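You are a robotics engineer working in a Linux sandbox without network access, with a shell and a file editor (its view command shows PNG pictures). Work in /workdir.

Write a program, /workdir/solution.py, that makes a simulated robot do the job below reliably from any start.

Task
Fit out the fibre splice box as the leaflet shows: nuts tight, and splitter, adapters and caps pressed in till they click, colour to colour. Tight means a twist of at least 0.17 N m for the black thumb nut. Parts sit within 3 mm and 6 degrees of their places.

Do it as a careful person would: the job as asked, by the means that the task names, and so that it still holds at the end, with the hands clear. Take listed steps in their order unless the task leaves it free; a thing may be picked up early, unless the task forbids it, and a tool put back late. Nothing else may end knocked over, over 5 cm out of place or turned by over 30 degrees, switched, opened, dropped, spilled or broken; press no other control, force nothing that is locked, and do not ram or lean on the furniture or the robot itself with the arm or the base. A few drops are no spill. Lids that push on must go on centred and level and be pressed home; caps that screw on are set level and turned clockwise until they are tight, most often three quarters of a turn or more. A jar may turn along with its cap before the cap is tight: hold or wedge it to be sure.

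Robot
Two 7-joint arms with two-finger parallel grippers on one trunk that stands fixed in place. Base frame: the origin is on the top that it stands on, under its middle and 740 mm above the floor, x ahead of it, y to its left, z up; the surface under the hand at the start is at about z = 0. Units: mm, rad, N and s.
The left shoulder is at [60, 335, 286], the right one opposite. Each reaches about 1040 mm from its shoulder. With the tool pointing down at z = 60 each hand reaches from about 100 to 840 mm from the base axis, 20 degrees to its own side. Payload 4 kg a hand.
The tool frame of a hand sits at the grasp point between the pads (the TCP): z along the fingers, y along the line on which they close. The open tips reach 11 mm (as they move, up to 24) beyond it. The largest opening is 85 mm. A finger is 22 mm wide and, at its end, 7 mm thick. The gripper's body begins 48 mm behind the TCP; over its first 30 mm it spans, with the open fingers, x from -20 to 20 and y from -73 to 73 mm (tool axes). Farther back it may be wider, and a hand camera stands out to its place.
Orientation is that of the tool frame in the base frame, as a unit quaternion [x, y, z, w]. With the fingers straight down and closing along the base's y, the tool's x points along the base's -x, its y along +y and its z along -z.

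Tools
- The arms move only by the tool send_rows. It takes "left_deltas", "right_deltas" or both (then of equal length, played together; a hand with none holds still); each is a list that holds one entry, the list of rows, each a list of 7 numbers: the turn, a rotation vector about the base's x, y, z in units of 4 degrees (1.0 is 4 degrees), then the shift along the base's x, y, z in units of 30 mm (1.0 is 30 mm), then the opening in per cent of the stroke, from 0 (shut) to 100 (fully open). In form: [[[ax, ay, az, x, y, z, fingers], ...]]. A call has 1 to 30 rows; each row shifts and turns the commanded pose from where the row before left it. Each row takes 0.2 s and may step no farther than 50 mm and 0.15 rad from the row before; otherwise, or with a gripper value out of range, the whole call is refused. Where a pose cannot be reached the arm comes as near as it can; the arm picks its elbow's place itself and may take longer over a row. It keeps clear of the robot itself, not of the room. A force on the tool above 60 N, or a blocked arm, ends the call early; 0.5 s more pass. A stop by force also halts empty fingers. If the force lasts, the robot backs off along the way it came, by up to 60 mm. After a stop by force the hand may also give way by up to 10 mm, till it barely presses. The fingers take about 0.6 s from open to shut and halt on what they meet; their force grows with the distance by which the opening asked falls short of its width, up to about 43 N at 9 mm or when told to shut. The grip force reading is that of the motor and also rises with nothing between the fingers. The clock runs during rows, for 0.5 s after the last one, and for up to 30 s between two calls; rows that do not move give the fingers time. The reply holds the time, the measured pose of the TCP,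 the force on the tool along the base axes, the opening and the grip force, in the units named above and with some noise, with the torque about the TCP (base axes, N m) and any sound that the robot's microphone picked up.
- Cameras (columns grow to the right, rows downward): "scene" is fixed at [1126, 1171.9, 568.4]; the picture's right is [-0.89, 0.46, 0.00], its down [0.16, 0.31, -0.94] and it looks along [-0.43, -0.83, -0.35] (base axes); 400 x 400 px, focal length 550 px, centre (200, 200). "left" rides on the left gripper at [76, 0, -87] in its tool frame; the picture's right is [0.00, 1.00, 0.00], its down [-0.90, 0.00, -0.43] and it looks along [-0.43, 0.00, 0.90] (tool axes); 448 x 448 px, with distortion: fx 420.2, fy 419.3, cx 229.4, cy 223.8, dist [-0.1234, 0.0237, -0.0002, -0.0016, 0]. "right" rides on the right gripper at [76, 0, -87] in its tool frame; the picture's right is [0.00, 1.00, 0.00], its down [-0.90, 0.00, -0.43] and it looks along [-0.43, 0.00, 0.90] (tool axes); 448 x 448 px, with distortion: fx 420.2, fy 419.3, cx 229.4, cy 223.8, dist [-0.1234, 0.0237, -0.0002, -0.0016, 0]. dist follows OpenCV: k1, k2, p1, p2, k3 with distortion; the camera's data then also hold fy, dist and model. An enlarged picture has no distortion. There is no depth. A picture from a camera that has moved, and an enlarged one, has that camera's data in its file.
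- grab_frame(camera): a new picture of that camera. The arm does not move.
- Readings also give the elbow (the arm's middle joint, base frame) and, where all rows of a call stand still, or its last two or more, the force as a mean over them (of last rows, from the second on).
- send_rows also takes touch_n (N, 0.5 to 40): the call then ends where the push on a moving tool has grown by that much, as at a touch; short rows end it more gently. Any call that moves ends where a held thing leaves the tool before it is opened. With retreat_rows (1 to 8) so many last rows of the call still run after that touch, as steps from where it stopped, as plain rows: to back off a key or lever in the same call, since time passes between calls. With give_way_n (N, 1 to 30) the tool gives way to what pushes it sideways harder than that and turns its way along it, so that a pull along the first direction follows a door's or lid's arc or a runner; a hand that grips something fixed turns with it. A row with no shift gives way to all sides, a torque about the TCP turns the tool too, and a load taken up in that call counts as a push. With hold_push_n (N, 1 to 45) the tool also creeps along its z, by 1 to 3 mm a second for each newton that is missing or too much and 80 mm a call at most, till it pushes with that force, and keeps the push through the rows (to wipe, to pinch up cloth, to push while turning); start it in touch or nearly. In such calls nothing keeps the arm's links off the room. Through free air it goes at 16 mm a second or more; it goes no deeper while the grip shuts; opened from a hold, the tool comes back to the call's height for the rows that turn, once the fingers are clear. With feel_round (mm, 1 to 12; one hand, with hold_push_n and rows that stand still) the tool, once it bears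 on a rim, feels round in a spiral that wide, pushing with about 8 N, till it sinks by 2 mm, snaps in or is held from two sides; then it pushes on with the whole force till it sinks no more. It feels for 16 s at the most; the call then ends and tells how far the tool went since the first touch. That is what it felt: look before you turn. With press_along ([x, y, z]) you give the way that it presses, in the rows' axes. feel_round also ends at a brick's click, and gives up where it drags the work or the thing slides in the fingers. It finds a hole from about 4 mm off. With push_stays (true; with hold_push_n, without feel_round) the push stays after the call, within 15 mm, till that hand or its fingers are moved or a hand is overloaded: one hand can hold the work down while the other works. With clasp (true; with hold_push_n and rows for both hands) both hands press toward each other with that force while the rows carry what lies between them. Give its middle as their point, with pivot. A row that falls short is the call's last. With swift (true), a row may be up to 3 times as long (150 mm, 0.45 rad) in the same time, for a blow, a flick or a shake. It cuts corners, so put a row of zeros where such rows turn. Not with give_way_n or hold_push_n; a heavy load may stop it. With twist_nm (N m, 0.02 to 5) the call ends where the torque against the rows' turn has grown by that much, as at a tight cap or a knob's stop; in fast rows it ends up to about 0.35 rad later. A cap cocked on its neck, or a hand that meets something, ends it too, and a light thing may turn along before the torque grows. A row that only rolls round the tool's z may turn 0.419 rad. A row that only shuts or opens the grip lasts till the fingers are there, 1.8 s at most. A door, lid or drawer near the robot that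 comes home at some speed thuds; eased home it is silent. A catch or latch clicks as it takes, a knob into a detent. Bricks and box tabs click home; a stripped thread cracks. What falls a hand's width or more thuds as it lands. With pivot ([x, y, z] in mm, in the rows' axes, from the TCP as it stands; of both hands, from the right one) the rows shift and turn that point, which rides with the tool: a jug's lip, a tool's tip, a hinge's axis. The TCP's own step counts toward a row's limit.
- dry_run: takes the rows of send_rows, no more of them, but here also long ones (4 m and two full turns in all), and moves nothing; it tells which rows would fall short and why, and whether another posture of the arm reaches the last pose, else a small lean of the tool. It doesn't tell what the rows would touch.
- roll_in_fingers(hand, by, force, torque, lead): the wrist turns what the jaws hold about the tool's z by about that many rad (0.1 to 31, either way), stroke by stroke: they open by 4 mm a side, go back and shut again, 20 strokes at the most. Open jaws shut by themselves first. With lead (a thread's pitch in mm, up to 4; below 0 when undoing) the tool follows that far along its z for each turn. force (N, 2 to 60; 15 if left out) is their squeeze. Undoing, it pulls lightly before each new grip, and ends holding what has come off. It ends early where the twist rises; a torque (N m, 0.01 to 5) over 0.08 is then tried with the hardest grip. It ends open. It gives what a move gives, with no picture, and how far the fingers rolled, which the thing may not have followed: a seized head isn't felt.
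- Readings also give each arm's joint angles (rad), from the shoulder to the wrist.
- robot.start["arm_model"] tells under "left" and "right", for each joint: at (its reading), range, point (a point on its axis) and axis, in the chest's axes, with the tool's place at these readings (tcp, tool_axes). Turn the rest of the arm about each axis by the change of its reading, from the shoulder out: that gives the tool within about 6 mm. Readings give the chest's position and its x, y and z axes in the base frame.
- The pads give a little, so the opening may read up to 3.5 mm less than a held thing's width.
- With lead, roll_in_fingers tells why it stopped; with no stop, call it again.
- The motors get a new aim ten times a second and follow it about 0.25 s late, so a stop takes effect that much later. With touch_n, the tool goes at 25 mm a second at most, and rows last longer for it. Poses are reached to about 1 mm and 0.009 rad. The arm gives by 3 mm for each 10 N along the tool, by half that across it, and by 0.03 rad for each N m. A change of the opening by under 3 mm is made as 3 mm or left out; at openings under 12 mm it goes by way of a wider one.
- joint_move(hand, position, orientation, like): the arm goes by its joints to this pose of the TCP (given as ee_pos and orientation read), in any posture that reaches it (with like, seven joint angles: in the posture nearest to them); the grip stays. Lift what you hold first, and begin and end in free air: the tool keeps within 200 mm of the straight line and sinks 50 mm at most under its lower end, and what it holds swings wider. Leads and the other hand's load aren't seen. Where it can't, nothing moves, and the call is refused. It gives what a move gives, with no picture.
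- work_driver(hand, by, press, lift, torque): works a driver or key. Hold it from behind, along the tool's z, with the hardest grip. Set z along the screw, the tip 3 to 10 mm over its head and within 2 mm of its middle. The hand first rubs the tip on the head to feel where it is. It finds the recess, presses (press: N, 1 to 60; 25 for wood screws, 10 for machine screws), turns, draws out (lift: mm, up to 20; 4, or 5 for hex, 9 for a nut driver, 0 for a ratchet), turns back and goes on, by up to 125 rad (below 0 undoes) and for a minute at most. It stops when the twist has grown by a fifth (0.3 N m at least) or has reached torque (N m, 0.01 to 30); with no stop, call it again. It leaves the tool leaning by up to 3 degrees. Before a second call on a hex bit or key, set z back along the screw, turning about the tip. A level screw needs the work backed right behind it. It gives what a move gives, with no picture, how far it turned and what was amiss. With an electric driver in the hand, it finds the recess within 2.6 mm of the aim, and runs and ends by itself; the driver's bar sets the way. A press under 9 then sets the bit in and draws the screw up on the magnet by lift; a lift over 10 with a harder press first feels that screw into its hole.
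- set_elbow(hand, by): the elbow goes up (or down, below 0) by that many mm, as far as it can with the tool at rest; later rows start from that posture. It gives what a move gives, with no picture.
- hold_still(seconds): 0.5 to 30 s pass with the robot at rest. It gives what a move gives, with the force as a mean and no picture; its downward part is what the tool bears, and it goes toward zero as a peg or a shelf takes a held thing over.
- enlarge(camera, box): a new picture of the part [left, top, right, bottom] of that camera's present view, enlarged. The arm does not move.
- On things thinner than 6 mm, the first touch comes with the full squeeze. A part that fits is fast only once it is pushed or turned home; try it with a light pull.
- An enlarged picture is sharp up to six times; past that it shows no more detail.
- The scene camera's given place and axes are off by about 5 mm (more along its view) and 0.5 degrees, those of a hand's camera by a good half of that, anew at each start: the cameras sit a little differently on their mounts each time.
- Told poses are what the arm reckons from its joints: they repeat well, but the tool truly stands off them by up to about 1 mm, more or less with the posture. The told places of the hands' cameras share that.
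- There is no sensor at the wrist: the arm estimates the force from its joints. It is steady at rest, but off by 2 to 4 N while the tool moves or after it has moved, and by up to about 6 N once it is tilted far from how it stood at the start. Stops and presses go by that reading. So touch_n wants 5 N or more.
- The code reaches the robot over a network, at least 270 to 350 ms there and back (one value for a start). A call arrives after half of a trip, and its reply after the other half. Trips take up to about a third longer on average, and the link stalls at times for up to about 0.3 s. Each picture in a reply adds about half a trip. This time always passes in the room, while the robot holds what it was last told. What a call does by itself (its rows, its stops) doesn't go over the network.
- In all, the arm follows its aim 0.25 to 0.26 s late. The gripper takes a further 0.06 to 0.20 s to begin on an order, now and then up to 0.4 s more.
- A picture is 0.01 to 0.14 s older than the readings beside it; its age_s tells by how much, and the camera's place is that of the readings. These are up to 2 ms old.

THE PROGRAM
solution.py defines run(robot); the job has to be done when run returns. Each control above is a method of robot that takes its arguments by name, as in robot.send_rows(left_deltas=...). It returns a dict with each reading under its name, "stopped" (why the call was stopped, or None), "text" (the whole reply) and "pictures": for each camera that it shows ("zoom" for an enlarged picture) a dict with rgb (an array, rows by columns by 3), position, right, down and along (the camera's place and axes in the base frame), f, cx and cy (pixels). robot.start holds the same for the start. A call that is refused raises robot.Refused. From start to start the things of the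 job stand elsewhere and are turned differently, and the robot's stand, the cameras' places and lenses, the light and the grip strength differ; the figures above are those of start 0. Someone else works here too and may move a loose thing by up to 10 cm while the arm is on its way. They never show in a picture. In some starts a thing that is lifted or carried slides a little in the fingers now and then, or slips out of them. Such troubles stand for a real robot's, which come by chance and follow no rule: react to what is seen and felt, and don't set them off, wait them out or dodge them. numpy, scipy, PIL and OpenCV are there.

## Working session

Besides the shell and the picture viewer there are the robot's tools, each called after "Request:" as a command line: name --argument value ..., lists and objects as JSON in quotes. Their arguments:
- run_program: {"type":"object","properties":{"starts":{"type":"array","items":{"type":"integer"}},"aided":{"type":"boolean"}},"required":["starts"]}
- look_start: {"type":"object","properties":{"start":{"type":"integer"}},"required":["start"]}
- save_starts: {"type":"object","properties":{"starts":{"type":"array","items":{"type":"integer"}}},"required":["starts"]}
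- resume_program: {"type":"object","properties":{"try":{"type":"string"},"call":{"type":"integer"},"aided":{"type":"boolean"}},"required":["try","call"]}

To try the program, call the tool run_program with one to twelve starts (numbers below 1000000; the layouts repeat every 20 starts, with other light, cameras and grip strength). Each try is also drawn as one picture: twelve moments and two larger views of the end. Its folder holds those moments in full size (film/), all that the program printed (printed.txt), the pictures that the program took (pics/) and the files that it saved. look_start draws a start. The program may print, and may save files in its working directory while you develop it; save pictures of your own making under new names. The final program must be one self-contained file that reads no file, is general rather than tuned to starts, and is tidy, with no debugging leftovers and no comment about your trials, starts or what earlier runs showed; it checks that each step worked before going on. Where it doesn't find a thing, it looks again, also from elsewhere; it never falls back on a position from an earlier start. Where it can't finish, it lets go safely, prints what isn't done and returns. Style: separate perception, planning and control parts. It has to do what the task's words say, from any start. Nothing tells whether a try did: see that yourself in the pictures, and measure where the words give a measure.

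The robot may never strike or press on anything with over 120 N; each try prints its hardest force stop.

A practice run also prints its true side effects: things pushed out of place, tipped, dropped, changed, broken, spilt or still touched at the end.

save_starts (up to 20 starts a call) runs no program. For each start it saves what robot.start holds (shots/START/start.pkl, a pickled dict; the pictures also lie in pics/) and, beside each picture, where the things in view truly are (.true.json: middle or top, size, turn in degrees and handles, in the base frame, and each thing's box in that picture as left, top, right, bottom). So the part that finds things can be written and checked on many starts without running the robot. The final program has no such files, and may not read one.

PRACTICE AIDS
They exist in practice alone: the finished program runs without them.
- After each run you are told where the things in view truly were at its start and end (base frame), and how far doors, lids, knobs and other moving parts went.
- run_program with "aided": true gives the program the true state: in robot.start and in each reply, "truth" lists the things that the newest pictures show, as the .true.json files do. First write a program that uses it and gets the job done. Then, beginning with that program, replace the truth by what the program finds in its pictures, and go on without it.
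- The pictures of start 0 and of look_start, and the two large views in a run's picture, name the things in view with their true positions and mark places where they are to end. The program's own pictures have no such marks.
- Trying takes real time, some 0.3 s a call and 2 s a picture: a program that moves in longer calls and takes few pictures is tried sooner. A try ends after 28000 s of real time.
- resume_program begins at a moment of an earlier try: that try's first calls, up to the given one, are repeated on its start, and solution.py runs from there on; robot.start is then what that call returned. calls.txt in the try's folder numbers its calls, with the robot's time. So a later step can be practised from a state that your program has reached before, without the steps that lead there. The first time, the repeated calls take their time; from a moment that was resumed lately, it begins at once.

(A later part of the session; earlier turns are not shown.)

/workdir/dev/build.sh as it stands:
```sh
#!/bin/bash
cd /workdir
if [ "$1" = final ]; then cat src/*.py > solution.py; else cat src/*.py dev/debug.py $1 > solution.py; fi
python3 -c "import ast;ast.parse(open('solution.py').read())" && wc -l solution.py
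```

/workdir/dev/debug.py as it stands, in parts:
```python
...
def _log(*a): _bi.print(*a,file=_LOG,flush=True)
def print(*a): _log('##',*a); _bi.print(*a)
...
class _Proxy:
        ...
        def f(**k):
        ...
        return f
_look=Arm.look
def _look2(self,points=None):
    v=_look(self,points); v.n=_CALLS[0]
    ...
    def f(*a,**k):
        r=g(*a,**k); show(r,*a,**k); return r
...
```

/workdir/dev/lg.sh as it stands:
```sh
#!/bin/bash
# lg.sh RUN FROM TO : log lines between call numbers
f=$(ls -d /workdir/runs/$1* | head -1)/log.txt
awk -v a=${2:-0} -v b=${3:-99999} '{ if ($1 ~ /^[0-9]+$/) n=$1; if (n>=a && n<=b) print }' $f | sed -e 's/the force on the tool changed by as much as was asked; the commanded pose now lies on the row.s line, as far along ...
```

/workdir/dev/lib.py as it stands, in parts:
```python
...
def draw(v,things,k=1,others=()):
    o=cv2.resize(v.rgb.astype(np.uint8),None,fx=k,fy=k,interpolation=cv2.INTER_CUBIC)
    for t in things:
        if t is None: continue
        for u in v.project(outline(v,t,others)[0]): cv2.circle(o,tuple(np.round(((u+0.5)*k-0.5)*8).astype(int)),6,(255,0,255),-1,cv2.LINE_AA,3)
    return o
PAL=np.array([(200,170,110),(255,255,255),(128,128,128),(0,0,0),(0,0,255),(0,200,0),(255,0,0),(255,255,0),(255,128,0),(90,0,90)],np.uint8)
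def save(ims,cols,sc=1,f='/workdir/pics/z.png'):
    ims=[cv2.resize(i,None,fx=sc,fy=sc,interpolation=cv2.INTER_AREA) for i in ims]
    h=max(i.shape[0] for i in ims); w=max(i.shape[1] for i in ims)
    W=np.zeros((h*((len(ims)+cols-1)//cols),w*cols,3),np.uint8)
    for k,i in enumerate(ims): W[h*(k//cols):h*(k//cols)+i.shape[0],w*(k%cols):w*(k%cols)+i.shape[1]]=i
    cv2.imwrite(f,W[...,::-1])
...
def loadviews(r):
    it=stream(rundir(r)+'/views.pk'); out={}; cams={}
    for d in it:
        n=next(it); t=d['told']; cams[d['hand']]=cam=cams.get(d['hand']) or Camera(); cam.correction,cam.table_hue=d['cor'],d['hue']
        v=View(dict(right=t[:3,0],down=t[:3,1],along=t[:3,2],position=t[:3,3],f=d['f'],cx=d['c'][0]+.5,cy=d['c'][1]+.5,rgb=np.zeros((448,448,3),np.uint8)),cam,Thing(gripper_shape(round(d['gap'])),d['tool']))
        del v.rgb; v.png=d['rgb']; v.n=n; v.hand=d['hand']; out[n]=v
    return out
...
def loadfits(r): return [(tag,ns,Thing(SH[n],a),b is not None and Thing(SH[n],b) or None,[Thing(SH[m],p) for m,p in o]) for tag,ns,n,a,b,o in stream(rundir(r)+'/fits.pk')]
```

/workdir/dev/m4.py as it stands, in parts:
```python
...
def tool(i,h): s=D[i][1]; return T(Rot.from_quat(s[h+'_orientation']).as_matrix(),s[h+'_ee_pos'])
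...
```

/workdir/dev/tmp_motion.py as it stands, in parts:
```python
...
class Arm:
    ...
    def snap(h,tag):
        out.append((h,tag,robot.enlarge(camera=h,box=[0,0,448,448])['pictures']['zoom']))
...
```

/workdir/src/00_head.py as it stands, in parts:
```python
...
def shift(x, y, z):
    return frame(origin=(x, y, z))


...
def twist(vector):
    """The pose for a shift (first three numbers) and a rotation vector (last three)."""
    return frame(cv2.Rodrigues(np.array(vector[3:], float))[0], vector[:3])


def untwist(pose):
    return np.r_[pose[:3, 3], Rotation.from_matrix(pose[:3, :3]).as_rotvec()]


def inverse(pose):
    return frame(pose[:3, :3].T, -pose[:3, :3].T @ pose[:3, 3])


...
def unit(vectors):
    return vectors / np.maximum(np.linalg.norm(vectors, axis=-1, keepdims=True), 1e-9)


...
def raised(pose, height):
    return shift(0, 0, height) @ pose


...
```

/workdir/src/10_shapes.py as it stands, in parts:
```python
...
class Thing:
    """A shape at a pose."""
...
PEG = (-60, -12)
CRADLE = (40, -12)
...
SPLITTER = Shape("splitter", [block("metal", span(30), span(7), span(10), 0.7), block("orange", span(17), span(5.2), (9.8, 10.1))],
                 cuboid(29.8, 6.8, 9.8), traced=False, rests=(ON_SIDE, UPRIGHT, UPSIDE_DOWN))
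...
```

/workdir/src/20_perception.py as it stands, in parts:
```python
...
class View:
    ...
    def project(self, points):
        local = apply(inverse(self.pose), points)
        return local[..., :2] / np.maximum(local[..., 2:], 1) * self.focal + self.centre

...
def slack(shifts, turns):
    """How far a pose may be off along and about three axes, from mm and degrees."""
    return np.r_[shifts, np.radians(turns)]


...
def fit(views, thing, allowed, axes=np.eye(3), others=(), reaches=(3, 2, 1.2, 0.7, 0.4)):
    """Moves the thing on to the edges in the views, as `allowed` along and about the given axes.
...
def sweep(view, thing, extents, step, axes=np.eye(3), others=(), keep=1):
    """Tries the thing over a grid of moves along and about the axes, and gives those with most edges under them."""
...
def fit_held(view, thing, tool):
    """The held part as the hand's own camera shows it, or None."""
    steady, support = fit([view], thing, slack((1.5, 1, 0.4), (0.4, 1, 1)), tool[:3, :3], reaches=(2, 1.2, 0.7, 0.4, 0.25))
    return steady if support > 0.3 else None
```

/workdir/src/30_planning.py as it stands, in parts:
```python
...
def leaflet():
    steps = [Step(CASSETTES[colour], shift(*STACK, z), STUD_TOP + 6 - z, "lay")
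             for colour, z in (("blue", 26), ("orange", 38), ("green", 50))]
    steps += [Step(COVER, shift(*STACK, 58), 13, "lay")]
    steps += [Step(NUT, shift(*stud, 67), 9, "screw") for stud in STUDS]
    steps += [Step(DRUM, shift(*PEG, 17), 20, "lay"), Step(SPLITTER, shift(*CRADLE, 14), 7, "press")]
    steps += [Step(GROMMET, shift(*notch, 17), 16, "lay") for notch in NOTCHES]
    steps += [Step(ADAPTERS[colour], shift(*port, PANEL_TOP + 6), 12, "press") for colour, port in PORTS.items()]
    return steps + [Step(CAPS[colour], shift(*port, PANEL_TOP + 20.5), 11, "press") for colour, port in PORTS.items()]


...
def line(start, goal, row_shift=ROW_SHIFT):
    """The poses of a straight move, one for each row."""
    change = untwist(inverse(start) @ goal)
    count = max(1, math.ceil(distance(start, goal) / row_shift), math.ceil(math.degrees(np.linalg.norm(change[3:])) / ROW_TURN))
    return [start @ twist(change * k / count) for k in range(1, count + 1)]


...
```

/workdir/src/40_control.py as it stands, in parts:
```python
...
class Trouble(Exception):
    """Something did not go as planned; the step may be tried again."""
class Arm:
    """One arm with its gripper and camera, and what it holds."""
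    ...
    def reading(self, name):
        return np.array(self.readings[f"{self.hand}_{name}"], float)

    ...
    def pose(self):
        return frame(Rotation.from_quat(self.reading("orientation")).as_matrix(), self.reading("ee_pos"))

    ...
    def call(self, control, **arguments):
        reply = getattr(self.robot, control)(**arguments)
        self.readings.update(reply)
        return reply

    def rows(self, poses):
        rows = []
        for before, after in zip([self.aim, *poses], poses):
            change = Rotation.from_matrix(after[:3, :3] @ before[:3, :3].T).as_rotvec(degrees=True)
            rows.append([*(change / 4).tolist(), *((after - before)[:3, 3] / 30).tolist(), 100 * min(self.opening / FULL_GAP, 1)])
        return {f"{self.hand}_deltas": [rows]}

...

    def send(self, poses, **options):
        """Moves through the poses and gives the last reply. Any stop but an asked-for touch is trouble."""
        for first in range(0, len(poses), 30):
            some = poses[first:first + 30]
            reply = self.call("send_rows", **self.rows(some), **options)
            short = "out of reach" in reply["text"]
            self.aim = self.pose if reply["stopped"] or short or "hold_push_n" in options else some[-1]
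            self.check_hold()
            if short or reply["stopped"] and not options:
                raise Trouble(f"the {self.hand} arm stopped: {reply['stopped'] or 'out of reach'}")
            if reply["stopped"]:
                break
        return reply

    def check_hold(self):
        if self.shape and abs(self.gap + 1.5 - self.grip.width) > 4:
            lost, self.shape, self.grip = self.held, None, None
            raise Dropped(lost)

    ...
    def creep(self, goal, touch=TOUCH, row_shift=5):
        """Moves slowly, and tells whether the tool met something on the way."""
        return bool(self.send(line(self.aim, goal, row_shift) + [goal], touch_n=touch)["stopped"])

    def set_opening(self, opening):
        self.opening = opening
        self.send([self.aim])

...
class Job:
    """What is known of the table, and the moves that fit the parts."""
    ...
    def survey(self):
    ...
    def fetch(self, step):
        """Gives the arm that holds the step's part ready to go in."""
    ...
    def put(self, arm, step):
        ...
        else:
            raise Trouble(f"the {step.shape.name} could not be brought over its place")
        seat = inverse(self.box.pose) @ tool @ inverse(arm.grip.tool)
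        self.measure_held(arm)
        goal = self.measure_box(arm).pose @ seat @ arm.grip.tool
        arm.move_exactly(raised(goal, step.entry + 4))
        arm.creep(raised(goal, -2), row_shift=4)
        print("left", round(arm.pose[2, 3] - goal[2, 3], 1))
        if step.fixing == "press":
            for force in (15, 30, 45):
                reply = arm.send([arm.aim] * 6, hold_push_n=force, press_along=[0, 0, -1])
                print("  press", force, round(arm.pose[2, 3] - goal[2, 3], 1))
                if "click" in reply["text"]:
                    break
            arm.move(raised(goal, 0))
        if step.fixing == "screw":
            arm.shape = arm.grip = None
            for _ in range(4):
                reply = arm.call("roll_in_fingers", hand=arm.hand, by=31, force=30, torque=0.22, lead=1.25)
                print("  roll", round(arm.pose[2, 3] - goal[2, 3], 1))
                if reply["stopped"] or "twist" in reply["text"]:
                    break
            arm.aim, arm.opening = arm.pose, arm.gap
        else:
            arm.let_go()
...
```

View /workdir/pics/z.png

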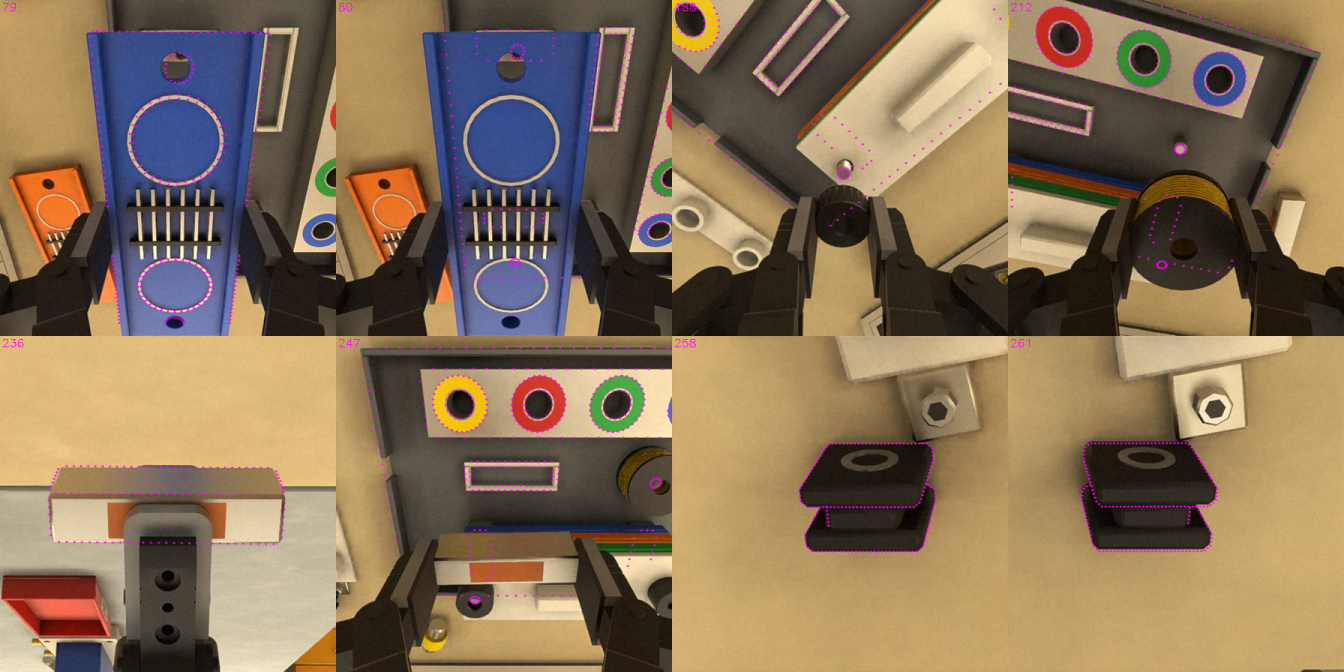

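```bash
cd /workdir; python3 - <<'E'
p='src/40_control.py'; s=open(p).read()
old=s[s.index("    def send(self"):s.index("    def check_hold")]
s=s.replace(old,'''    def send(self, poses, free=True, **options):
        """Moves through the poses and gives the last reply. Any stop but an asked-for touch is trouble."""
        for first in range(0, len(poses), 30):
            some = poses[first:first + 30]
            reply = self.call("send_rows", **self.rows(some), **options)
            short = "out of reach" in reply["text"]
            touched = "as much as was asked" in (reply["stopped"] or "")
            if touched:
                way = unit(some[-1][:3, 3] - self.aim[:3, 3])
                self.aim = shift(*way * (way @ (self.pose - some[-1])[:3, 3])) @ some[-1]
            elif reply["stopped"] or short:
                self.aim = self.pose
            else:
                self.aim = some[-1]
                if free and first + 30 >= len(poses):
                    self.aim = self.aim @ twist(0.4 * untwist(inverse(self.aim) @ self.pose))
            self.check_hold()
            if short or reply["stopped"] and not touched:
                raise Trouble(f"the {self.hand} arm stopped: {reply['stopped'] or 'out of reach'}")
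            if touched:
                break
        return reply

''')
s=s.replace("[goal], touch_n=touch)","[goal], False, touch_n=touch)")
s=s.replace('''        self.opening = opening
        self.send([self.aim])''','''        self.opening = opening
        self.send([self.aim], False)''')
old=s[s.index('        if step.fixing == "press":'):s.index('        if step.fixing == "screw":')]
s=s.replace(old,'''        if step.fixing == "press":
            for force in (12, 20, 28, 36, 44, 52):
                push = arm.reading("wrist_force")[2]
                reply = arm.send(line(arm.aim, raised(arm.aim, -0.3 * (force - push)), 2) + [raised(arm.aim, -0.3 * (force - push))], False)
                print("  press", force, round(arm.pose[2, 3] - goal[2, 3], 1), arm.reading("wrist_force"))
                if "heard" in reply["text"]:
                    break
        arm.send([raised(arm.aim, 0.3 * max(0, arm.reading("wrist_force")[2] - 2))] * 2, False)
''')
open(p,'w').write(s)
p='src/20_perception.py'; s=open(p).read()
s=s.replace('''    steady, support = fit([view], thing, slack((1.5, 1, 0.4)''','''    thing = sweep(view, thing, slack((3, 2.5, 0), (0, 0, 1.5)), 0.5, tool[:3, :3])[0]
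    steady, support = fit([view], thing, slack((1.5, 1, 0.4)''')
s=s.replace("tool[:3, :3], reaches=(2, 1.2, 0.7, 0.4, 0.25))","tool[:3, :3], reaches=(1, 0.7, 0.4, 0.25))")
open(p,'w').write(s)
p='src/30_planning.py'; s=open(p).read()
s=s.replace("shift(*PEG, 17), 20","shift(*PEG, 19), 18")
open(p,'w').write(s)
p='dev/debug.py'; s=open(p).read()
s=s.replace("_look=Arm.look\n","""_send=Arm.send
def _send2(self,poses,*a,**k):
    r=_send(self,poses,*a,**k); e=untwist(self.pose@inverse(poses[-1])); _log('      err',(self.pose-poses[-1])[:3,3].round(1),np.degrees(e[3:]).round(1)); return r
Arm.send=_send2
_look=Arm.look
""")
open(p,'w').write(s)
E
cat > dev/x_sub.py <<'E'
def _run(robot):
    job = Job(robot)
    job.survey()
    for step in job.steps[7:]:
        print(step.shape.name)
        try: job.put(job.fetch(step), step)
        except Trouble as e:
            print('TROUBLE',e); break
E
dev/build.sh dev/x_sub.py
```

```text
1551 solution.py
```

Request:
run_program --starts '[0,1]'

```text
start 0: the program ran to its end; ended at 254 s after 141 calls; force stops 0; side effects: none; picture: runs/015_start0/film.png
truly, at the start (base frame, mm): splice box base middle [490.0, -20.0, 35.0], turned 90.0 degrees; cable grommet middle [373.0, 197.0, 13.0], turned 169.0 degrees; cable grommet middle [431.0, 420.0, 13.0], turned 7.0 degrees; slack fibre drum middle [653.0, -170.0, 13.0], turned -154.0 degrees; blue splice cassette middle [517.0, -301.0, 6.0], turned 111.0 degrees; orange splice cassette middle [343.0, -122.0, 6.0], turned 99.0 degrees; green splice cassette middle [626.0, -324.0, 6.0], turned 85.0 degrees; cassette cover middle [360.0, -374.0, 9.0], turned -25.0 degrees; blue bulkhead adapter middle [622.0, 415.0, 12.0], turned 14.0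 degrees; blue sealing cap middle [506.0, 360.0, 9.0], turned -39.0 degrees; green bulkhead adapter middle [686.0, 60.0, 12.0], turned 21.0 degrees; green sealing cap middle [433.0, 307.0, 9.0], turned -123.0 degrees; red bulkhead adapter middle [628.0, 73.0, 12.0], turned -105.0 degrees; red sealing cap middle [630.0, -44.0, 9.0], turned -126.0 degrees; yellow bulkhead adapter middle [336.0, 95.0, 12.0], turned -22.0 degrees; yellow sealing cap middle [600.0, 240.0, 9.0], turned 81.0 degrees
truly, at the end (base frame, mm): splice box base middle [490.0, -20.0, 35.0], turned 90.0 degrees; cable grommet middle [510.0, -148.0, 19.0], turned 90.0 degrees; cable grommet middle [381.0, 376.0, 13.0], turned -10.0 degrees; slack fibre drum middle [653.0, -170.0, 13.0], turned -154.0 degrees; blue splice cassette middle [517.0, -301.0, 6.0], turned 111.0 degrees; orange splice cassette middle [343.0, -122.0, 6.0], turned 99.0 degrees; green splice cassette middle [626.0, -324.0, 6.0], turned 85.0 degrees; cassette cover middle [360.0, -374.0, 9.0], turned -25.0 degrees; blue bulkhead adapter middle [622.0, 415.0, 12.0], turned 14.0 degrees; blue sealing cap middle [506.0, 360.0, 9.0], turned -39.0 degrees; green bulkhead adapter middle [686.0, 60.0, 12.0], turned 21.0 degrees; green sealing cap middle [433.0, 307.0, 9.0], turned -123.0 degrees; red bulkhead adapter middle [628.0, 73.0, 12.0], turned -105.0 degrees; red sealing cap middle [630.0, -44.0, 9.0], turned -126.0 degrees; yellow bulkhead adapter middle [336.0, 95.0, 12.0], turned -22.0 degrees; yellow sealing cap middle [600.0, 240.0, 9.0], turned 81.0 degrees
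splitter
left 4.0
  press 12 3.9 [0.8 1.  7.5]
  press 20 3.7 [-0.5  2.8 13.2]
  press 28 3.5 [-2.8  3.5 20.1]
  press 36 2.8 [-5.5  5.9 27.1]
  press 44 0.6 [-3.2  9.3 30.2]
  press 52 0.4 [-5.5 11.8 41.1]
grommet
left 1.7
grommet
TROUBLE the fingers did not close on the grommet as they should

start 1: the program ran to its end; ended at 677 s after 420 calls; force stops 0; side effects: none; picture: runs/015_start1/film.png
truly, at the start (base frame, mm): splice box base middle [441.0, -70.0, 35.0], turned 3.0 degrees; cable grommet middle [519.0, 246.0, 13.0], turned 15.0 degrees; cable grommet middle [428.0, 87.0, 13.0], turned 9.0 degrees; slack fibre drum middle [622.0, -82.0, 13.0], turned 45.0 degrees; blue splice cassette middle [539.0, -317.0, 6.0], turned 95.0 degrees; orange splice cassette middle [446.0, -309.0, 6.0], turned -89.0 degrees; green splice cassette middle [630.0, -304.0, 6.0], turned 85.0 degrees; cassette cover middle [257.0, -344.0, 9.0], turned 76.0 degrees; blue bulkhead adapter middle [254.0, 324.0, 12.0], turned -30.0 degrees; blue sealing cap middle [699.0, -25.0, 9.0], turned -83.0 degrees; green bulkhead adapter middle [411.0, 351.0, 12.0], turned 103.0 degrees; green sealing cap middle [375.0, 258.0, 9.0], turned 123.0 degrees; red bulkhead adapter middle [494.0, 407.0, 12.0], turned 104.0 degrees; red sealing cap middle [345.0, 135.0, 9.0], turned -103.0 degrees; yellow bulkhead adapter middle [622.0, 123.0, 12.0], turned -118.0 degrees; yellow sealing cap middle [576.0, 244.0, 9.0], turned -112.0 degrees
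truly, at the end (base frame, mm): splice box base middle [441.0, -70.0, 35.0], turned 3.0 degrees; cable grommet middle [569.0, -79.0, 28.0], turned 3.0 degrees; cable grommet middle [314.0, -97.0, 19.0], turned 3.0 degrees; slack fibre drum middle [622.0, -82.0, 13.0], turned 45.0 degrees; blue splice cassette middle [539.0, -317.0, 6.0], turned 95.0 degrees; orange splice cassette middle [446.0, -309.0, 6.0], turned -89.0 degrees; green splice cassette middle [630.0, -304.0, 6.0], turned 85.0 degrees; cassette cover middle [257.0, -344.0, 9.0], turned 76.0 degrees; blue bulkhead adapter middle [372.0, -137.0, 32.0], turned 125.0 degrees; blue sealing cap middle [372.0, -137.0, 47.0], turned -75.0 degrees; green bulkhead adapter middle [420.0, -135.0, 32.0], turned -149.0 degrees; green sealing cap middle [420.0, -135.0, 47.0], turned 132.0 degrees; red bulkhead adapter middle [468.0, -132.0, 32.0], turned -149.0 degrees; red sealing cap middle [469.0, -132.0, 47.0], turned -147.0 degrees; yellow bulkhead adapter middle [516.0, -130.0, 32.0], turned -162.0 degrees; yellow sealing cap middle [516.0, -131.0, 47.0], turned -89.0 degrees
splitter
left 1.3
  press 12 1.2 [-1.5 -2.4  8. ]
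  press 20 1.1 [-3.1 -3.3 14.2]
  press 28 0.7 [-5.7 -4.5 21.9]
  press 36 0.5 [-12.2  -6.3  35.8]
  press 44 0.5 [-5.9 -6.5 30.6]
  press 52 0.4 [-14.8  -9.9  47.5]
grommet
left 1.9
grommet
left 14.6
blue adapter
left 4.7
  press 12 4.7 [0.7 0.6 6.6]
  press 20 4.7 [-0.2  2.1 11.6]
  press 28 3.6 [-0.9  1.6 18.5]
  press 36 3.2 [-2.3  4.1 25.6]
  press 44 -0.6 [-4.   9.1 29.9]
green adapter
left 5.9
  press 12 5.9 [-1.3 -2.3  4.2]
  press 20 5.6 [-3.1 -2.3 14.1]
  press 28 4.4 [-3.7 -4.1 21.2]
  press 36 0.1 [-5.6 -3.9 21.5]
red adapter
left 4.5
  press 12 4.5 [-2.2 -2.4  7. ]
  press 20 4.4 [-4.  -3.4 15. ]
  press 28 3.8 [-5.6 -3.1 22.4]
  press 36 3.0 [-6.9 -2.3 28.5]
  press 44 -0.6 [-9.7 -4.8 31.1]
yellow adapter
left 4.4
  press 12 4.4 [-3.1 -1.7  7. ]
  press 20 4.4 [-5.1 -2.6 14.3]
  press 28 3.3 [-6.5 -3.5 19.4]
  press 36 -0.6 [-7.6 -4.2 22.6]
blue cap
left 1.0
  press 12 0.8 [-1.7 -1.4 12.1]
  press 20 0.6 [-2.5 -1.3 16.9]
  press 28 -0.7 [-5.2 -3.  22.8]
green cap
left 9.2
  press 12 9.1 [-1.2  1.4  5.9]
  press 20 1.7 [0.8 0.1 0.5]
  press 28 0.9 [-1.6  3.6 12.1]
  press 36 -0.8 [-3.8  5.4 21.4]
  press 44 -3.5 [-4.3  7.6 28.3]
  press 52 -4.2 [-6.7 10.7 37.2]
red cap
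left 1.0
  press 12 0.9 [-3.7 -1.3 10.5]
  press 20 -0.1 [-6.1 -2.7 15.4]
yellow cap
left 9.0
  press 12 6.3 [ 3.2  1.5 -0.7]
  press 20 1.3 [0.8 2.7 2.4]
  press 28 0.8 [-1.1  3.9 11. ]
  press 36 -0.4 [-4.3  8.8 21.7]
```

```bash
cd /workdir; tail -1 runs/015_start0/log.txt runs/015_start1/log.txt 2>/dev/null || tail -n1 runs/015_start*/log.txt; grep -h "heard" runs/015_start*/log.txt | cut -c1-140; dev/lg.sh 015_start0 92 141 | grep -v err | cut -c1-200 | tail -48
```

```text
==> runs/015_start0/log.txt <==
real 203 cpu 43

==> runs/015_start1/log.txt <==
real 530 cpu 59
186 318s l 4  [372.3, -138.0, 63.0] F [-4.0, 9.1, 29.9] gap 13.6 32.2 heard: snap
226 380s r 4  [420.9, -134.6, 63.0] F [-5.6, -3.9, 21.5] gap 13.6 33.0 heard: snap
269 447s r 4  [470.0, -131.1, 63.4] F [-9.7, -4.8, 31.1] gap 13.6 33.0 heard: snap
312 522s r 4  [517.7, -129.2, 63.3] F [-7.6, -4.2, 22.6] gap 13.6 32.6 heard: snap
336 554s r 3  [373.2, -136.7, 65.5] F [-5.2, -3.0, 22.8] gap 20.8 33.2 heard: snap
365 596s l 5  [421.2, -136.9, 60.9] F [-6.7, 10.7, 37.2] gap 21.2 32.6 heard: snap
390 632s r 3  [469.4, -132.1, 65.3] F [-6.1, -2.7, 15.4] gap 21.6 33.0 heard: snap
417 671s l 5  [517.3, -131.4, 64.9] F [-4.3, 8.8, 21.7] gap 21.6 32.3 heard: snap
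98 191s l 6  [501.3, 21.2, 41.3] F [3.0, 0.0, 2.0] gap 60.0 42.9
99 193s l 5 {'touch_n': 8} [502.4, 19.6, 34.6] F [2.5, -0.2, 2.1] gap 60.0 42.3 stopped in row 5: TOUCH
## left 4.0
100 194s l 3  [502.4, 19.5, 34.5] F [0.8, 1.0, 7.5] gap 60.0 43.0
##   press 12 3.9 [0.8 1.  7.5]
101 196s l 3  [502.8, 19.4, 34.3] F [-0.5, 2.8, 13.2] gap 60.0 42.8
##   press 20 3.7 [-0.5  2.8 13.2]
102 197s l 4  [502.8, 19.3, 34.1] F [-2.8, 3.5, 20.1] gap 60.0 42.7
##   press 28 3.5 [-2.8  3.5 20.1]
103 199s l 4  [503.1, 19.2, 33.4] F [-5.5, 5.9, 27.1] gap 60.0 42.8
##   press 36 2.8 [-5.5  5.9 27.1]
104 201s l 4  [504.1, 18.6, 31.2] F [-3.2, 9.3, 30.2] gap 60.0 42.9
##   press 44 0.6 [-3.2  9.3 30.2]
105 202s l 5  [505.1, 18.8, 31.0] F [-5.5, 11.8, 41.1] gap 60.0 43.0
##   press 52 0.4 [-5.5 11.8 41.1]
106 204s l 2  [505.6, 19.0, 31.2] F [-1.1, -0.1, 19.1] gap 60.0 42.5
107 206s l 1  [505.1, 19.3, 31.0] F [0.7, -1.4, 1.9] gap 68.8 0.1
108 207s l 3  [501.3, 20.0, 78.9] F [1.8, -0.9, 0.4] gap 68.8 0.0
## grommet
110 210s l 7  [367.2, 161.2, 126.8] F [1.2, -1.0, -0.7] gap 85.2 0.0
113 213s l 4  [379.6, 230.7, 127.2] F [0.3, -0.4, 0.1] gap 85.2 0.1
   recognise [111, 114] grommet (372.6,196.7,12.7 y-11.0 z[-0. -0.  1.]) [-0.2  0.2 -0.2] [ -0.   -0.  179.9]
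116 216s l 4  [372.6, 196.4, 91.4] F [0.7, 0.0, 0.3] gap 38.0 0.0
117 217s l 3  [372.4, 196.4, 71.6] F [2.6, -0.8, 0.5] gap 38.0 0.0
118 220s l 8 {'touch_n': 8} [372.5, 196.5, 41.0] F [1.5, -1.7, 0.6] gap 38.0 0.0
119 221s l 1  [372.6, 196.5, 41.2] F [1.7, -1.9, 0.5] gap 24.0 42.5
120 223s l 3  [372.3, 196.7, 96.6] F [2.2, -0.3, -0.3] gap 24.0 43.2
122 227s l 15  [509.3, -149.5, 125.1] F [2.2, -1.1, -0.1] gap 24.0 42.5
     fit fit_held 123 [0.2 0.1 0. ] [-0.1 -0.  -0. ] support 0.87
   held 123 [-1.1  0.3 -0. ] [0.  0.1 0. ]
     fit measure_box 124 [-0.8  0.2 -0. ] [-0.  -0.   0.1] support 0.65
125 230s l 5  [509.8, -149.2, 65.9] F [0.8, -1.2, 0.8] gap 24.0 43.3
126 232s l 7 {'touch_n': 8} [509.1, -149.2, 47.0] F [0.5, 0.0, 7.4] gap 24.0 43.0
## left 1.7
127 234s l 2  [509.2, -149.2, 47.0] F [0.9, -0.3, 5.9] gap 24.0 42.7
128 235s l 1  [509.2, -149.2, 46.8] F [1.8, -1.6, 1.0] gap 32.0 0.1
129 237s l 3  [509.0, -149.4, 104.3] F [2.1, -1.8, 0.2] gap 32.0 0.0
## grommet
131 241s l 15  [395.6, 416.5, 115.2] F [1.2, -1.2, 0.5] gap 85.2 0.0
134 244s l 4  [465.7, 423.0, 114.9] F [1.6, -0.2, 0.4] gap 85.2 0.1
   recognise [132, 135] grommet (431.6,419.1,13.4 y6.8 z[-0.  0.  1.]) [ 1.2 -0.2  0.5] [-0.  -0.1  0.8]
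137 247s l 4  [431.4, 419.3, 81.0] F [0.7, -1.1, 1.6] gap 28.4 0.1
138 249s l 3  [431.7, 418.7, 60.5] F [0.7, -0.9, 0.6] gap 28.4 0.1
139 251s l 7 {'touch_n': 8} [431.9, 419.2, 30.7] F [2.7, -0.7, -0.4] gap 28.4 0.0
140 252s l 1  [432.0, 419.3, 30.9] F [2.5, -0.4, -0.6] gap 0.0 34.0
141 253s l 1  [431.9, 419.3, 30.8] F [2.5, -0.5, -0.6] gap 12.0 0.1
## TROUBLE the fingers did not close on the grommet as they should
real 203 cpu 43
```

```bash
cd /workdir; python3 - <<'E'
import re,numpy as np
for r in ('015_start0','015_start1'):
    L=open(f'runs/{r}/log.txt').read().split('\n'); E=[]
    for a,b in zip(L,L[1:]):
        if b.strip().startswith('err') and 'touch' not in a and re.match(r'\d+ \d+s [lr] \d+',a) and int(a.split()[3])>2:
            E.append([float(x) for x in re.findall(r'-?\d+\.?\d*',b)])
    E=np.array(E); E=E[np.abs(E[:,2])<2.5]; print(r,len(E),E.mean(0).round(2),E.std(0).round(2),np.percentile(np.hypot(E[:,0],E[:,1]),[50,90,100]))
E
grep -n "fit \|held \|recognise\|## [a-z]" runs/015_start1/log.txt | cut -d: -f2- | grep -v "fit fit_held" | cut -c1-150
```

```text
015_start0 46 [ 0.1   0.01 -0.07  0.04 -0.03 -0.01] [0.59 0.5  0.42 0.16 0.16 0.13] [0.54154759 1.30739563 1.78044938]
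015_start1 141 [ 0.1  -0.04  0.09 -0.   -0.01  0.02] [0.45 0.49 0.49 0.16 0.15 0.16] [0.53851648 1.04403065 1.42126704]
## splitter
   recognise [65, 68] splitter (556.9,100.7,6.0 y91.8 z[1.   0.03 0.01]) [ 0.4 -0.2 -1. ] [   0.5    0.1 -179.1]
   held 76 [ 0.4 -0.2 -0.1] [0.  0.2 0.7]
   held 81 [0.5 0.3 0.2] [ 0.2 -0.2 -0.1]
     fit hand_over 82 [-0.5  1.5 -0. ] [ 1.4  0.3 -0.3] support 0.90
   held 93 [-1.2 -0.   0.4] [-0.  -1.3  0.1]
     fit measure_box 94 [ 0.4  0.4 -0.1] [ 0.  -0.  -0.3] support 0.92
## left 1.3
## grommet
   recognise [110, 113] grommet (427.8,87.3,12.2 y8.8 z[ 0. -0.  1.]) [-0.4  0.  -0.8] [0.  0.  0.4]
   held 122 [-0.1  0.5 -0.4] [-0.   0.4 -0. ]
     fit measure_box 123 [-0.7  0.2 -0. ] [-0.   0.   0.4] support 0.94
## left 1.9
## grommet
   recognise [131, 134] grommet (518.7,245.4,12.5 y15.6 z[0. 0. 1.]) [ 1.   0.5 -0.4] [-0.   0.1 -0. ]
   held 143 [-0.7  0.7 -0.3] [-0.   0.1  0. ]
     fit measure_box 144 [ 0.3 -0.6  0.1] [-0.  -0.  -0.1] support 0.85
## left 14.6
## blue adapter
   recognise [154] blue adapter (254.2,325.1,12.2 y-120.4 z[-0.86  0.51  0.  ]) [ 0.   2.1 -0. ] [ 0.1  0.1 -0.3]
   held 162 [-0.2 -0.1 -0.3] [-0.  0.  0.]
   held 167 [-0.  -0.2  0.1] [-0.   0.1 -0.1]
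     fit hand_over 168 [-0.1 -1.9 -0.1] [ 0.1 -0.   0. ] support 0.88
   held 178 [0.3 0.2 0.5] [-0.1  0.3  1.6]
     fit measure_box 179 [-0.1  0.6 -0.2] [-0. -0.  0.] support 0.92
## left 4.7
## green adapter
   recognise [192, 195] green adapter (410.7,350.2,11.7 y13.0 z[ 0.22 -0.97  0.  ]) [-2.9  0.6 -0.6] [ -0.   0. 177.]
   held 203 [-0.1  0.3  0.1] [-0.   0.5  0.2]
   held 208 [ 0.  -0.1  0.1] [ 0.  -0.  -0.1]
     fit hand_over 209 [ 0.   2.1 -0.2] [ 0.2 -0.2 -0.1] support 0.92
   held 219 [ 0.2 -0.2  0.1] [ 0.2  0.3 -1.6]
     fit measure_box 220 [ 0.7 -0.2 -0.2] [ 0.  -0.  -0.3] support 0.96
## left 5.9
## red adapter
   recognise [234, 237] red adapter (494.4,406.6,11.3 y14.1 z[ 0.24 -0.97  0.  ]) [-0.1  0.5 -1. ] [ -0.    0.  174.8]
   held 245 [-0.4  0.6 -0.4] [0.  0.5 0.2]
   held 250 [ 0.4 -0.5  0.6] [-0.   0.1  0.1]
     fit hand_over 251 [-0.2  0.3 -0.2] [0.3 0.  0. ] support 0.56
   held 261 [-1.7  0.7  0.4] [ 0.  -0.1 -1.5]
     fit measure_box 262 [ 0.  -0.2 -0.1] [ 0. -0. -0.] support 0.92
## left 4.5
## yellow adapter
   recognise [277, 280] yellow adapter (622.2,123.9,11.3 y152.5 z[ 0.46  0.89 -0.  ]) [ 0.5  1.2 -0.9] [-0.   0.  -0.9]
   held 288 [0.3 0.3 0.1] [0.  1.  0.2]
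   held 294 [-0.2 -0.2 -0.3] [-0.  -0.2  0. ]
     fit hand_over 295 [ 0.3  1.2 -0.3] [-0.2 -0.1 -0.1] support 0.73
   held 305 [-0.3 -0.2  0.7] [-0.   0.5  0.1]
     fit measure_box 306 [0.1 0.6 0.1] [ 0.  -0.  -0.1] support 0.92
## left 4.4
## blue cap
   recognise [318, 321] blue cap (699.5,-24.9,8.3 y-1.7 z[-0.  0.  1.]) [-0.1  0.4 -0.2] [ -0.    0.  -12.1]
   held 330 [-0.3  0.1  0.5] [0.  0.1 2.3]
     fit measure_box 331 [-0.2 -0.4 -0.3] [0. 0. 0.] support 0.99
## left 1.0
## green cap
   recognise [344, 347] green cap (375.4,258.1,7.8 y3.3 z[ 0. -0.  1.]) [ 0.   0.8 -0.6] [  0.1   0.  -19.6]
   held 356 [-0.3 -0.6  0.2] [-0.1 -0.5 -2.3]
     fit measure_box 357 [-0.7 -0.2 -0.3] [-0.  -0.   0.3] support 0.81
## left 9.2
## red cap
   recognise [373, 376] red cap (345.1,135.2,7.9 y1.2 z[-0. -0.  1.]) [-0.   1.  -0.6] [  0.1  -0.  -10.3]
   held 385 [-0.3  0.3 -0.4] [-0.1  0.4  0. ]
     fit measure_box 386 [ 0.7  0.2 -0. ] [ 0.  -0.  -0.3] support 0.89
## left 1.0
## yellow cap
   recognise [398, 401] yellow cap (576.5,243.4,8.0 y-1.7 z[-0. -0.  1.]) [-0.1  0.9 -0.4] [ 0.1 -0.   1.5]
   held 410 [-0.5 -0.9 -0.1] [-0.  -0.1  2.1]
     fit measure_box 411 [-0.5 -0.4  0. ] [-0.  -0.   0.4] support 0.93
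## left 9.0
```

```bash
cd /workdir/dev; cat > a.py <<'E'
from lib import *
ims=[]
for r,ns in (('014',(246,)),('015_start0',(96,124)),('015_start1',(93,123,144,179))):
    V=loadviews(r); F=loadfits(r)
    for n in ns:
        n=min(V,key=lambda k:abs(k-n)); v=V[n]; f=[f for f in F if n in f[1]][0]
        if f[0]=='measure_box':
            t=Thing(SPLITTER,f[3].pose@shift(*CRADLE,14)); im=draw(v,[t],3); u=np.clip((v.project(t.pose[:3,3])*3-224).astype(int),0,896); im=im[u[1]:u[1]+448,u[0]:u[0]+448].copy()
        else: im=draw(v,[f[3]])
        cv2.putText(im,f'{r} {n}',(2,14),0,0.5,(255,0,255)); ims.append(im)
save(ims,4,0.75)
E
python3 a.py; ./lg.sh 015_start1 94 106 | cut -c1-130
```

```text
95 174s r 6  [481.7, -79.7, 41.6] F [-1.8, -1.6, 1.0] gap 60.0 32.8
      err [ 0.1 -0.8 -0.7] [-0.2  0.   0.2]
96 176s r 5 {'touch_n': 8} [482.2, -79.9, 32.6] F [-0.3, -1.6, 2.3] gap 60.0 32.6 stopped in row 5: TOUCH
      err [ 0.6 -1.   3.3] [-0.2  0.   0.2]
## left 1.3
97 177s r 3  [482.3, -79.9, 32.5] F [-1.5, -2.4, 8.0] gap 60.0 33.2
      err [ 0.7 -0.9  2.8] [-0.3  0.4  0.2]
##   press 12 1.2 [-1.5 -2.4  8. ]
98 179s r 3  [482.4, -79.9, 32.4] F [-3.1, -3.3, 14.2] gap 60.0 33.3
      err [ 0.8 -0.9  6.3] [-0.3  0.5  0.2]
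##   press 20 1.1 [-3.1 -3.3 14.2]
99 180s r 4  [482.3, -79.4, 32.0] F [-5.7, -4.5, 21.9] gap 60.0 32.4
      err [ 0.7 -0.4 10. ] [-0.4  0.1  0.2]
##   press 28 0.7 [-5.7 -4.5 21.9]
100 182s r 4  [482.3, -79.0, 31.8] F [-12.2, -6.3, 35.8] gap 60.0 32.9
      err [ 0.7 -0.  14.1] [-0.5 -0.1  0.1]
##   press 36 0.5 [-12.2  -6.3  35.8]
101 183s r 3  [482.1, -78.5, 31.8] F [-5.9, -6.5, 30.6] gap 60.0 32.7
      err [ 0.5  0.5 16.5] [-0.5 -0.3  0.2]
##   press 44 0.5 [-5.9 -6.5 30.6]
102 185s r 5  [482.2, -78.1, 31.7] F [-14.8, -9.9, 47.5] gap 60.0 32.7
      err [ 0.6  0.9 22.8] [-0.7 -0.2  0.5]
##   press 52 0.4 [-14.8  -9.9  47.5]
103 186s r 2  [482.0, -78.2, 31.9] F [-3.4, -4.1, 18.3] gap 60.0 32.8
      err [0.4 0.8 9.4] [-0.3 -0.3  0.5]
104 189s r 1  [481.9, -78.3, 31.8] F [-1.7, -1.7, 1.2] gap 68.0 0.0
      err [0.3 0.7 9.3] [-0.4 -0.2  0.5]
105 190s r 3  [482.8, -81.4, 82.7] F [0.5, -1.9, 0.8] gap 68.0 0.1
      err [ 1.  -1.   0.2] [-0.2  0.1  0.5]
## grommet
```

View /workdir/pics/z.png

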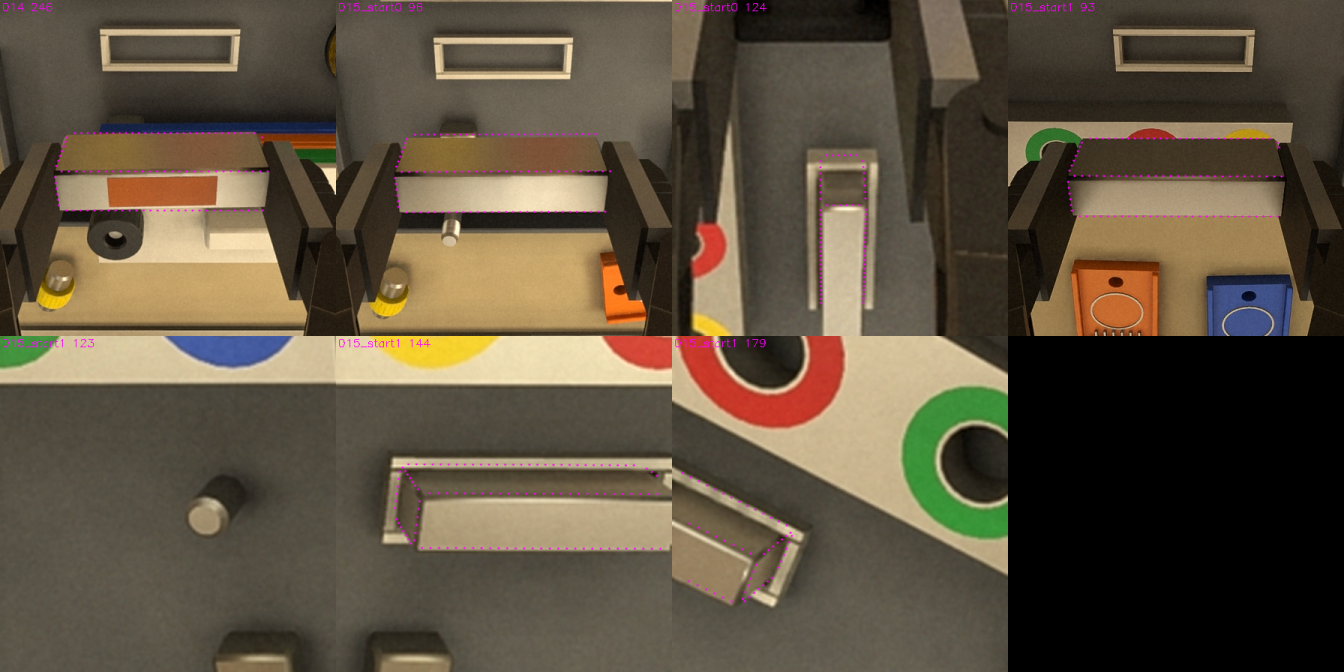

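```bash
cd /workdir
cat > solution.py <<'E'
def run(robot):
    def show(tag,r): print(tag,round(r['clock']),r['right_ee_pos'],r['right_wrist_force'],r['right_torque'],r['right_joint angles'][6],[l for l in r['text'].split('\n') if not l.startswith(('left_','right_','chest','clock'))])
    robot.grab_frame(camera='scene')
    for t in (0.3,0.4,0.55,0.8):
        r=robot.roll_in_fingers(hand='right',by=0.6,force=30,torque=t,lead=1.25); show(t,r)
        robot.grab_frame(camera='scene')
E
```

```text
(no output)
```

Request:
resume_program --try "014_start0" --call 169

```text
start 0: the program ran to its end; ended at 505 s after 9 calls; force stops 0; side effects: none; picture: runs/016_start0/film.png
truly, at the start (base frame, mm): splice box base middle [490.0, -20.0, 35.0], turned 90.0 degrees; cable grommet middle [373.0, 197.0, 13.0], turned 169.0 degrees; cable grommet middle [431.0, 420.0, 13.0], turned 7.0 degrees; slack fibre drum middle [653.0, -170.0, 13.0], turned -154.0 degrees; blue splice cassette middle [517.0, -301.0, 6.0], turned 111.0 degrees; orange splice cassette middle [343.0, -122.0, 6.0], turned 99.0 degrees; green splice cassette middle [626.0, -324.0, 6.0], turned 85.0 degrees; cassette cover middle [360.0, -374.0, 9.0], turned -25.0 degrees; blue bulkhead adapter middle [622.0, 415.0, 12.0], turned 14.0 degrees; blue sealing cap middle [506.0, 360.0, 9.0], turned -39.0 degrees; green bulkhead adapter middle [686.0, 60.0, 12.0], turned 21.0 degrees; green sealing cap middle [433.0, 307.0, 9.0], turned -123.0 degrees; red bulkhead adapter middle [628.0, 73.0, 12.0], turned -105.0 degrees; red sealing cap middle [630.0, -44.0, 9.0], turned -126.0 degrees; yellow bulkhead adapter middle [336.0, 95.0, 12.0], turned -22.0 degrees; yellow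 sealing cap middle [600.0, 240.0, 9.0], turned 81.0 degrees
truly, at the end (base frame, mm): splice box base middle [490.0, -20.0, 35.0], turned 90.0 degrees; cable grommet middle [373.0, 197.0, 13.0], turned 169.0 degrees; cable grommet middle [431.0, 420.0, 13.0], turned 7.0 degrees; slack fibre drum middle [653.0, -170.0, 13.0], turned -154.0 degrees; blue splice cassette middle [437.0, -20.0, 26.0], turned 90.0 degrees; orange splice cassette middle [438.0, -19.0, 38.0], turned 90.0 degrees; green splice cassette middle [437.0, -20.0, 50.0], turned 90.0 degrees; cassette cover middle [438.0, -21.0, 65.0], turned 90.0 degrees; blue bulkhead adapter middle [622.0, 415.0, 12.0], turned 14.0 degrees; blue sealing cap middle [506.0, 360.0, 9.0], turned -39.0 degrees; green bulkhead adapter middle [686.0, 60.0, 12.0], turned 21.0 degrees; green sealing cap middle [433.0, 307.0, 9.0], turned -123.0 degrees; red bulkhead adapter middle [628.0, 73.0, 12.0], turned -105.0 degrees; red sealing cap middle [630.0, -44.0, 9.0], turned -126.0 degrees; yellow bulkhead adapter middle [336.0, 95.0, 12.0], turned -22.0 degrees; yellow sealing cap middle [600.0, 240.0, 9.0], turned 81.0 degrees
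0.3 466 [437.7, -84.3, 88.1] [0.2, -2.5, -1.4] [0.35, -0.12, -0.04] -2.395 ['fingers rolled: 0.332', 'strokes: 2', 'stopped: the twist at the wrist rose to the torque asked for']
0.4 478 [437.9, -84.4, 88.0] [1.5, -1.3, -0.4] [0.19, 0.24, -0.08] -2.419 ['fingers rolled: 0.017', 'strokes: 2', 'stopped: the twist at the wrist rose to the torque asked for']
0.55 491 [437.7, -83.9, 87.8] [-0.2, -3.8, -1.7] [0.42, 0.0, 0.06] -2.93 ['fingers rolled: 0.593', 'strokes: 2']
0.8 505 [437.6, -84.4, 87.7] [-1.6, -3.2, -1.5] [0.2, -0.37, -0.09] -2.628 ['fingers rolled: 0.593', 'strokes: 1']
```

```bash
cd /workdir/dev; cat > a.py <<'E'
from lib import *
ims=[];l=[]
for r in ('015_start0','015_start1'):
    V=loadviews(r); F=loadfits(r)
    for f in [F[0]]+[f for f in F if f[0]=='hand_over'][:1]:
        for n in f[1]: ims.append(V[n].rgb.astype(np.uint8)); l.append(PAL[V[n].labels])
save(ims+l,6,0.5)
E
python3 a.py
```

```text
(no output)
```

View /workdir/pics/z.png

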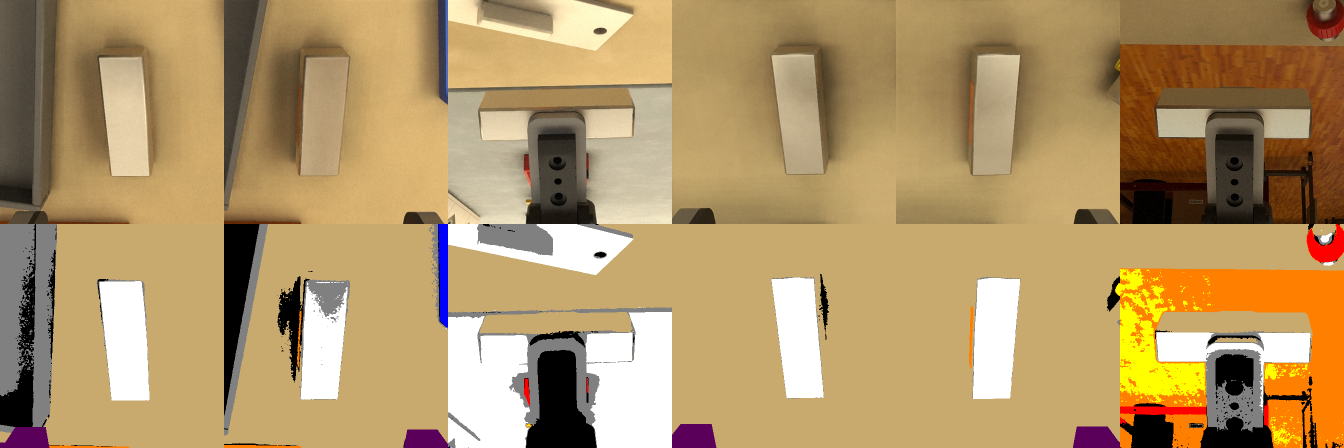

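```bash
cd /workdir; python3 - <<'E'
import re,numpy as np
P=[];Q=[]
for r in ('015_start0','015_start1'):
    L=[l for l in open(f'runs/{r}/log.txt').read().split('\n') if re.match(r'\d+ \d+s|\s+err',l)]
    C=[(a,[float(x) for x in re.findall(r'-?\d+\.?\d*',b)]) for a,b in zip(L,L[1:]) if b.strip().startswith('err')]
    for (a0,e0),(a,e),(b,f) in zip(C,C[1:],C[2:]):
        if 'touch_n' in b and 'touch_n' not in a: (Q if 'stopped' in b else P).append(e[:2]+f[:2]+e0[:2])
for X in (np.array(P),np.array(Q)):
    x=X[:,:2].ravel(); y=X[:,2:4].ravel(); print(len(X),'sd before',x.std().round(2),'after',y.std().round(2),'slope',(x@y/(x@x)).round(2),'resid',(y-x*(x@y/(x@x))).std().round(2))
E
grep -h -A1 "^[0-9]* [0-9]*s" runs/013_start0/log.txt | tail -3 | cut -c1-150; cat dev/x_pos.py
```

```text
23 sd before 0.35 after 0.31 slope 0.16 resid 0.3
10 sd before 0.52 after 0.65 slope 0.4 resid 0.62
> updown [-0.2 -0.7 -0.2] [ 0.   -0.16  0.16]
43 69s r 5  [489.4, -60.8, 115.1] F [0.6, 0.2, -2.0] gap 85.2 0.1
> updown [-0.3 -0.5  0.1] [ 0.   -0.16 -0.  ]

def run(robot):
    job=Job(_Proxy(robot)); a=job.arms['right']; g=fingers_down(490,-60,125,-90); out=[]
    def e(): d=untwist(a.pose@inverse(a.aim)); return f'{(a.pose-a.aim)[:3,3].round(1)} {np.degrees(d[3:]).round(2)}'
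    job.try_travel(a,g,beside=True); _log('> arrive',e())
    for k in range(3): a.send([a.aim]*5); _log('> wait',e())
    for d in ((100,0,0),(0,-150,0),(0,0,100),(-100,100,50)):
        a.send(line(g,shift(*d)@g)); a.send(line(a.aim,g)); s=e(); a.send([g]*3); s+=' | '+e(); a.call('hold_still',seconds=2); _log('> back',d,s,'|',e())
    for d in [(0.3,0,0)]*4+[(0,0.3,0)]*4+[(-0.5,-0.5,0)]*3+[(0,0,-5)]*4:
        a.send([shift(*d)@a.aim]*2); _log('> step',d,e())
    for k in range(4): a.creep(raised(a.aim,-5 if k<2 else 10)); _log('> creep',e())
    for k in range(3):
        a.send(line(a.aim,raised(a.aim,40))+line(raised(a.aim,40),a.aim,10)); _log('> updown',e())
```

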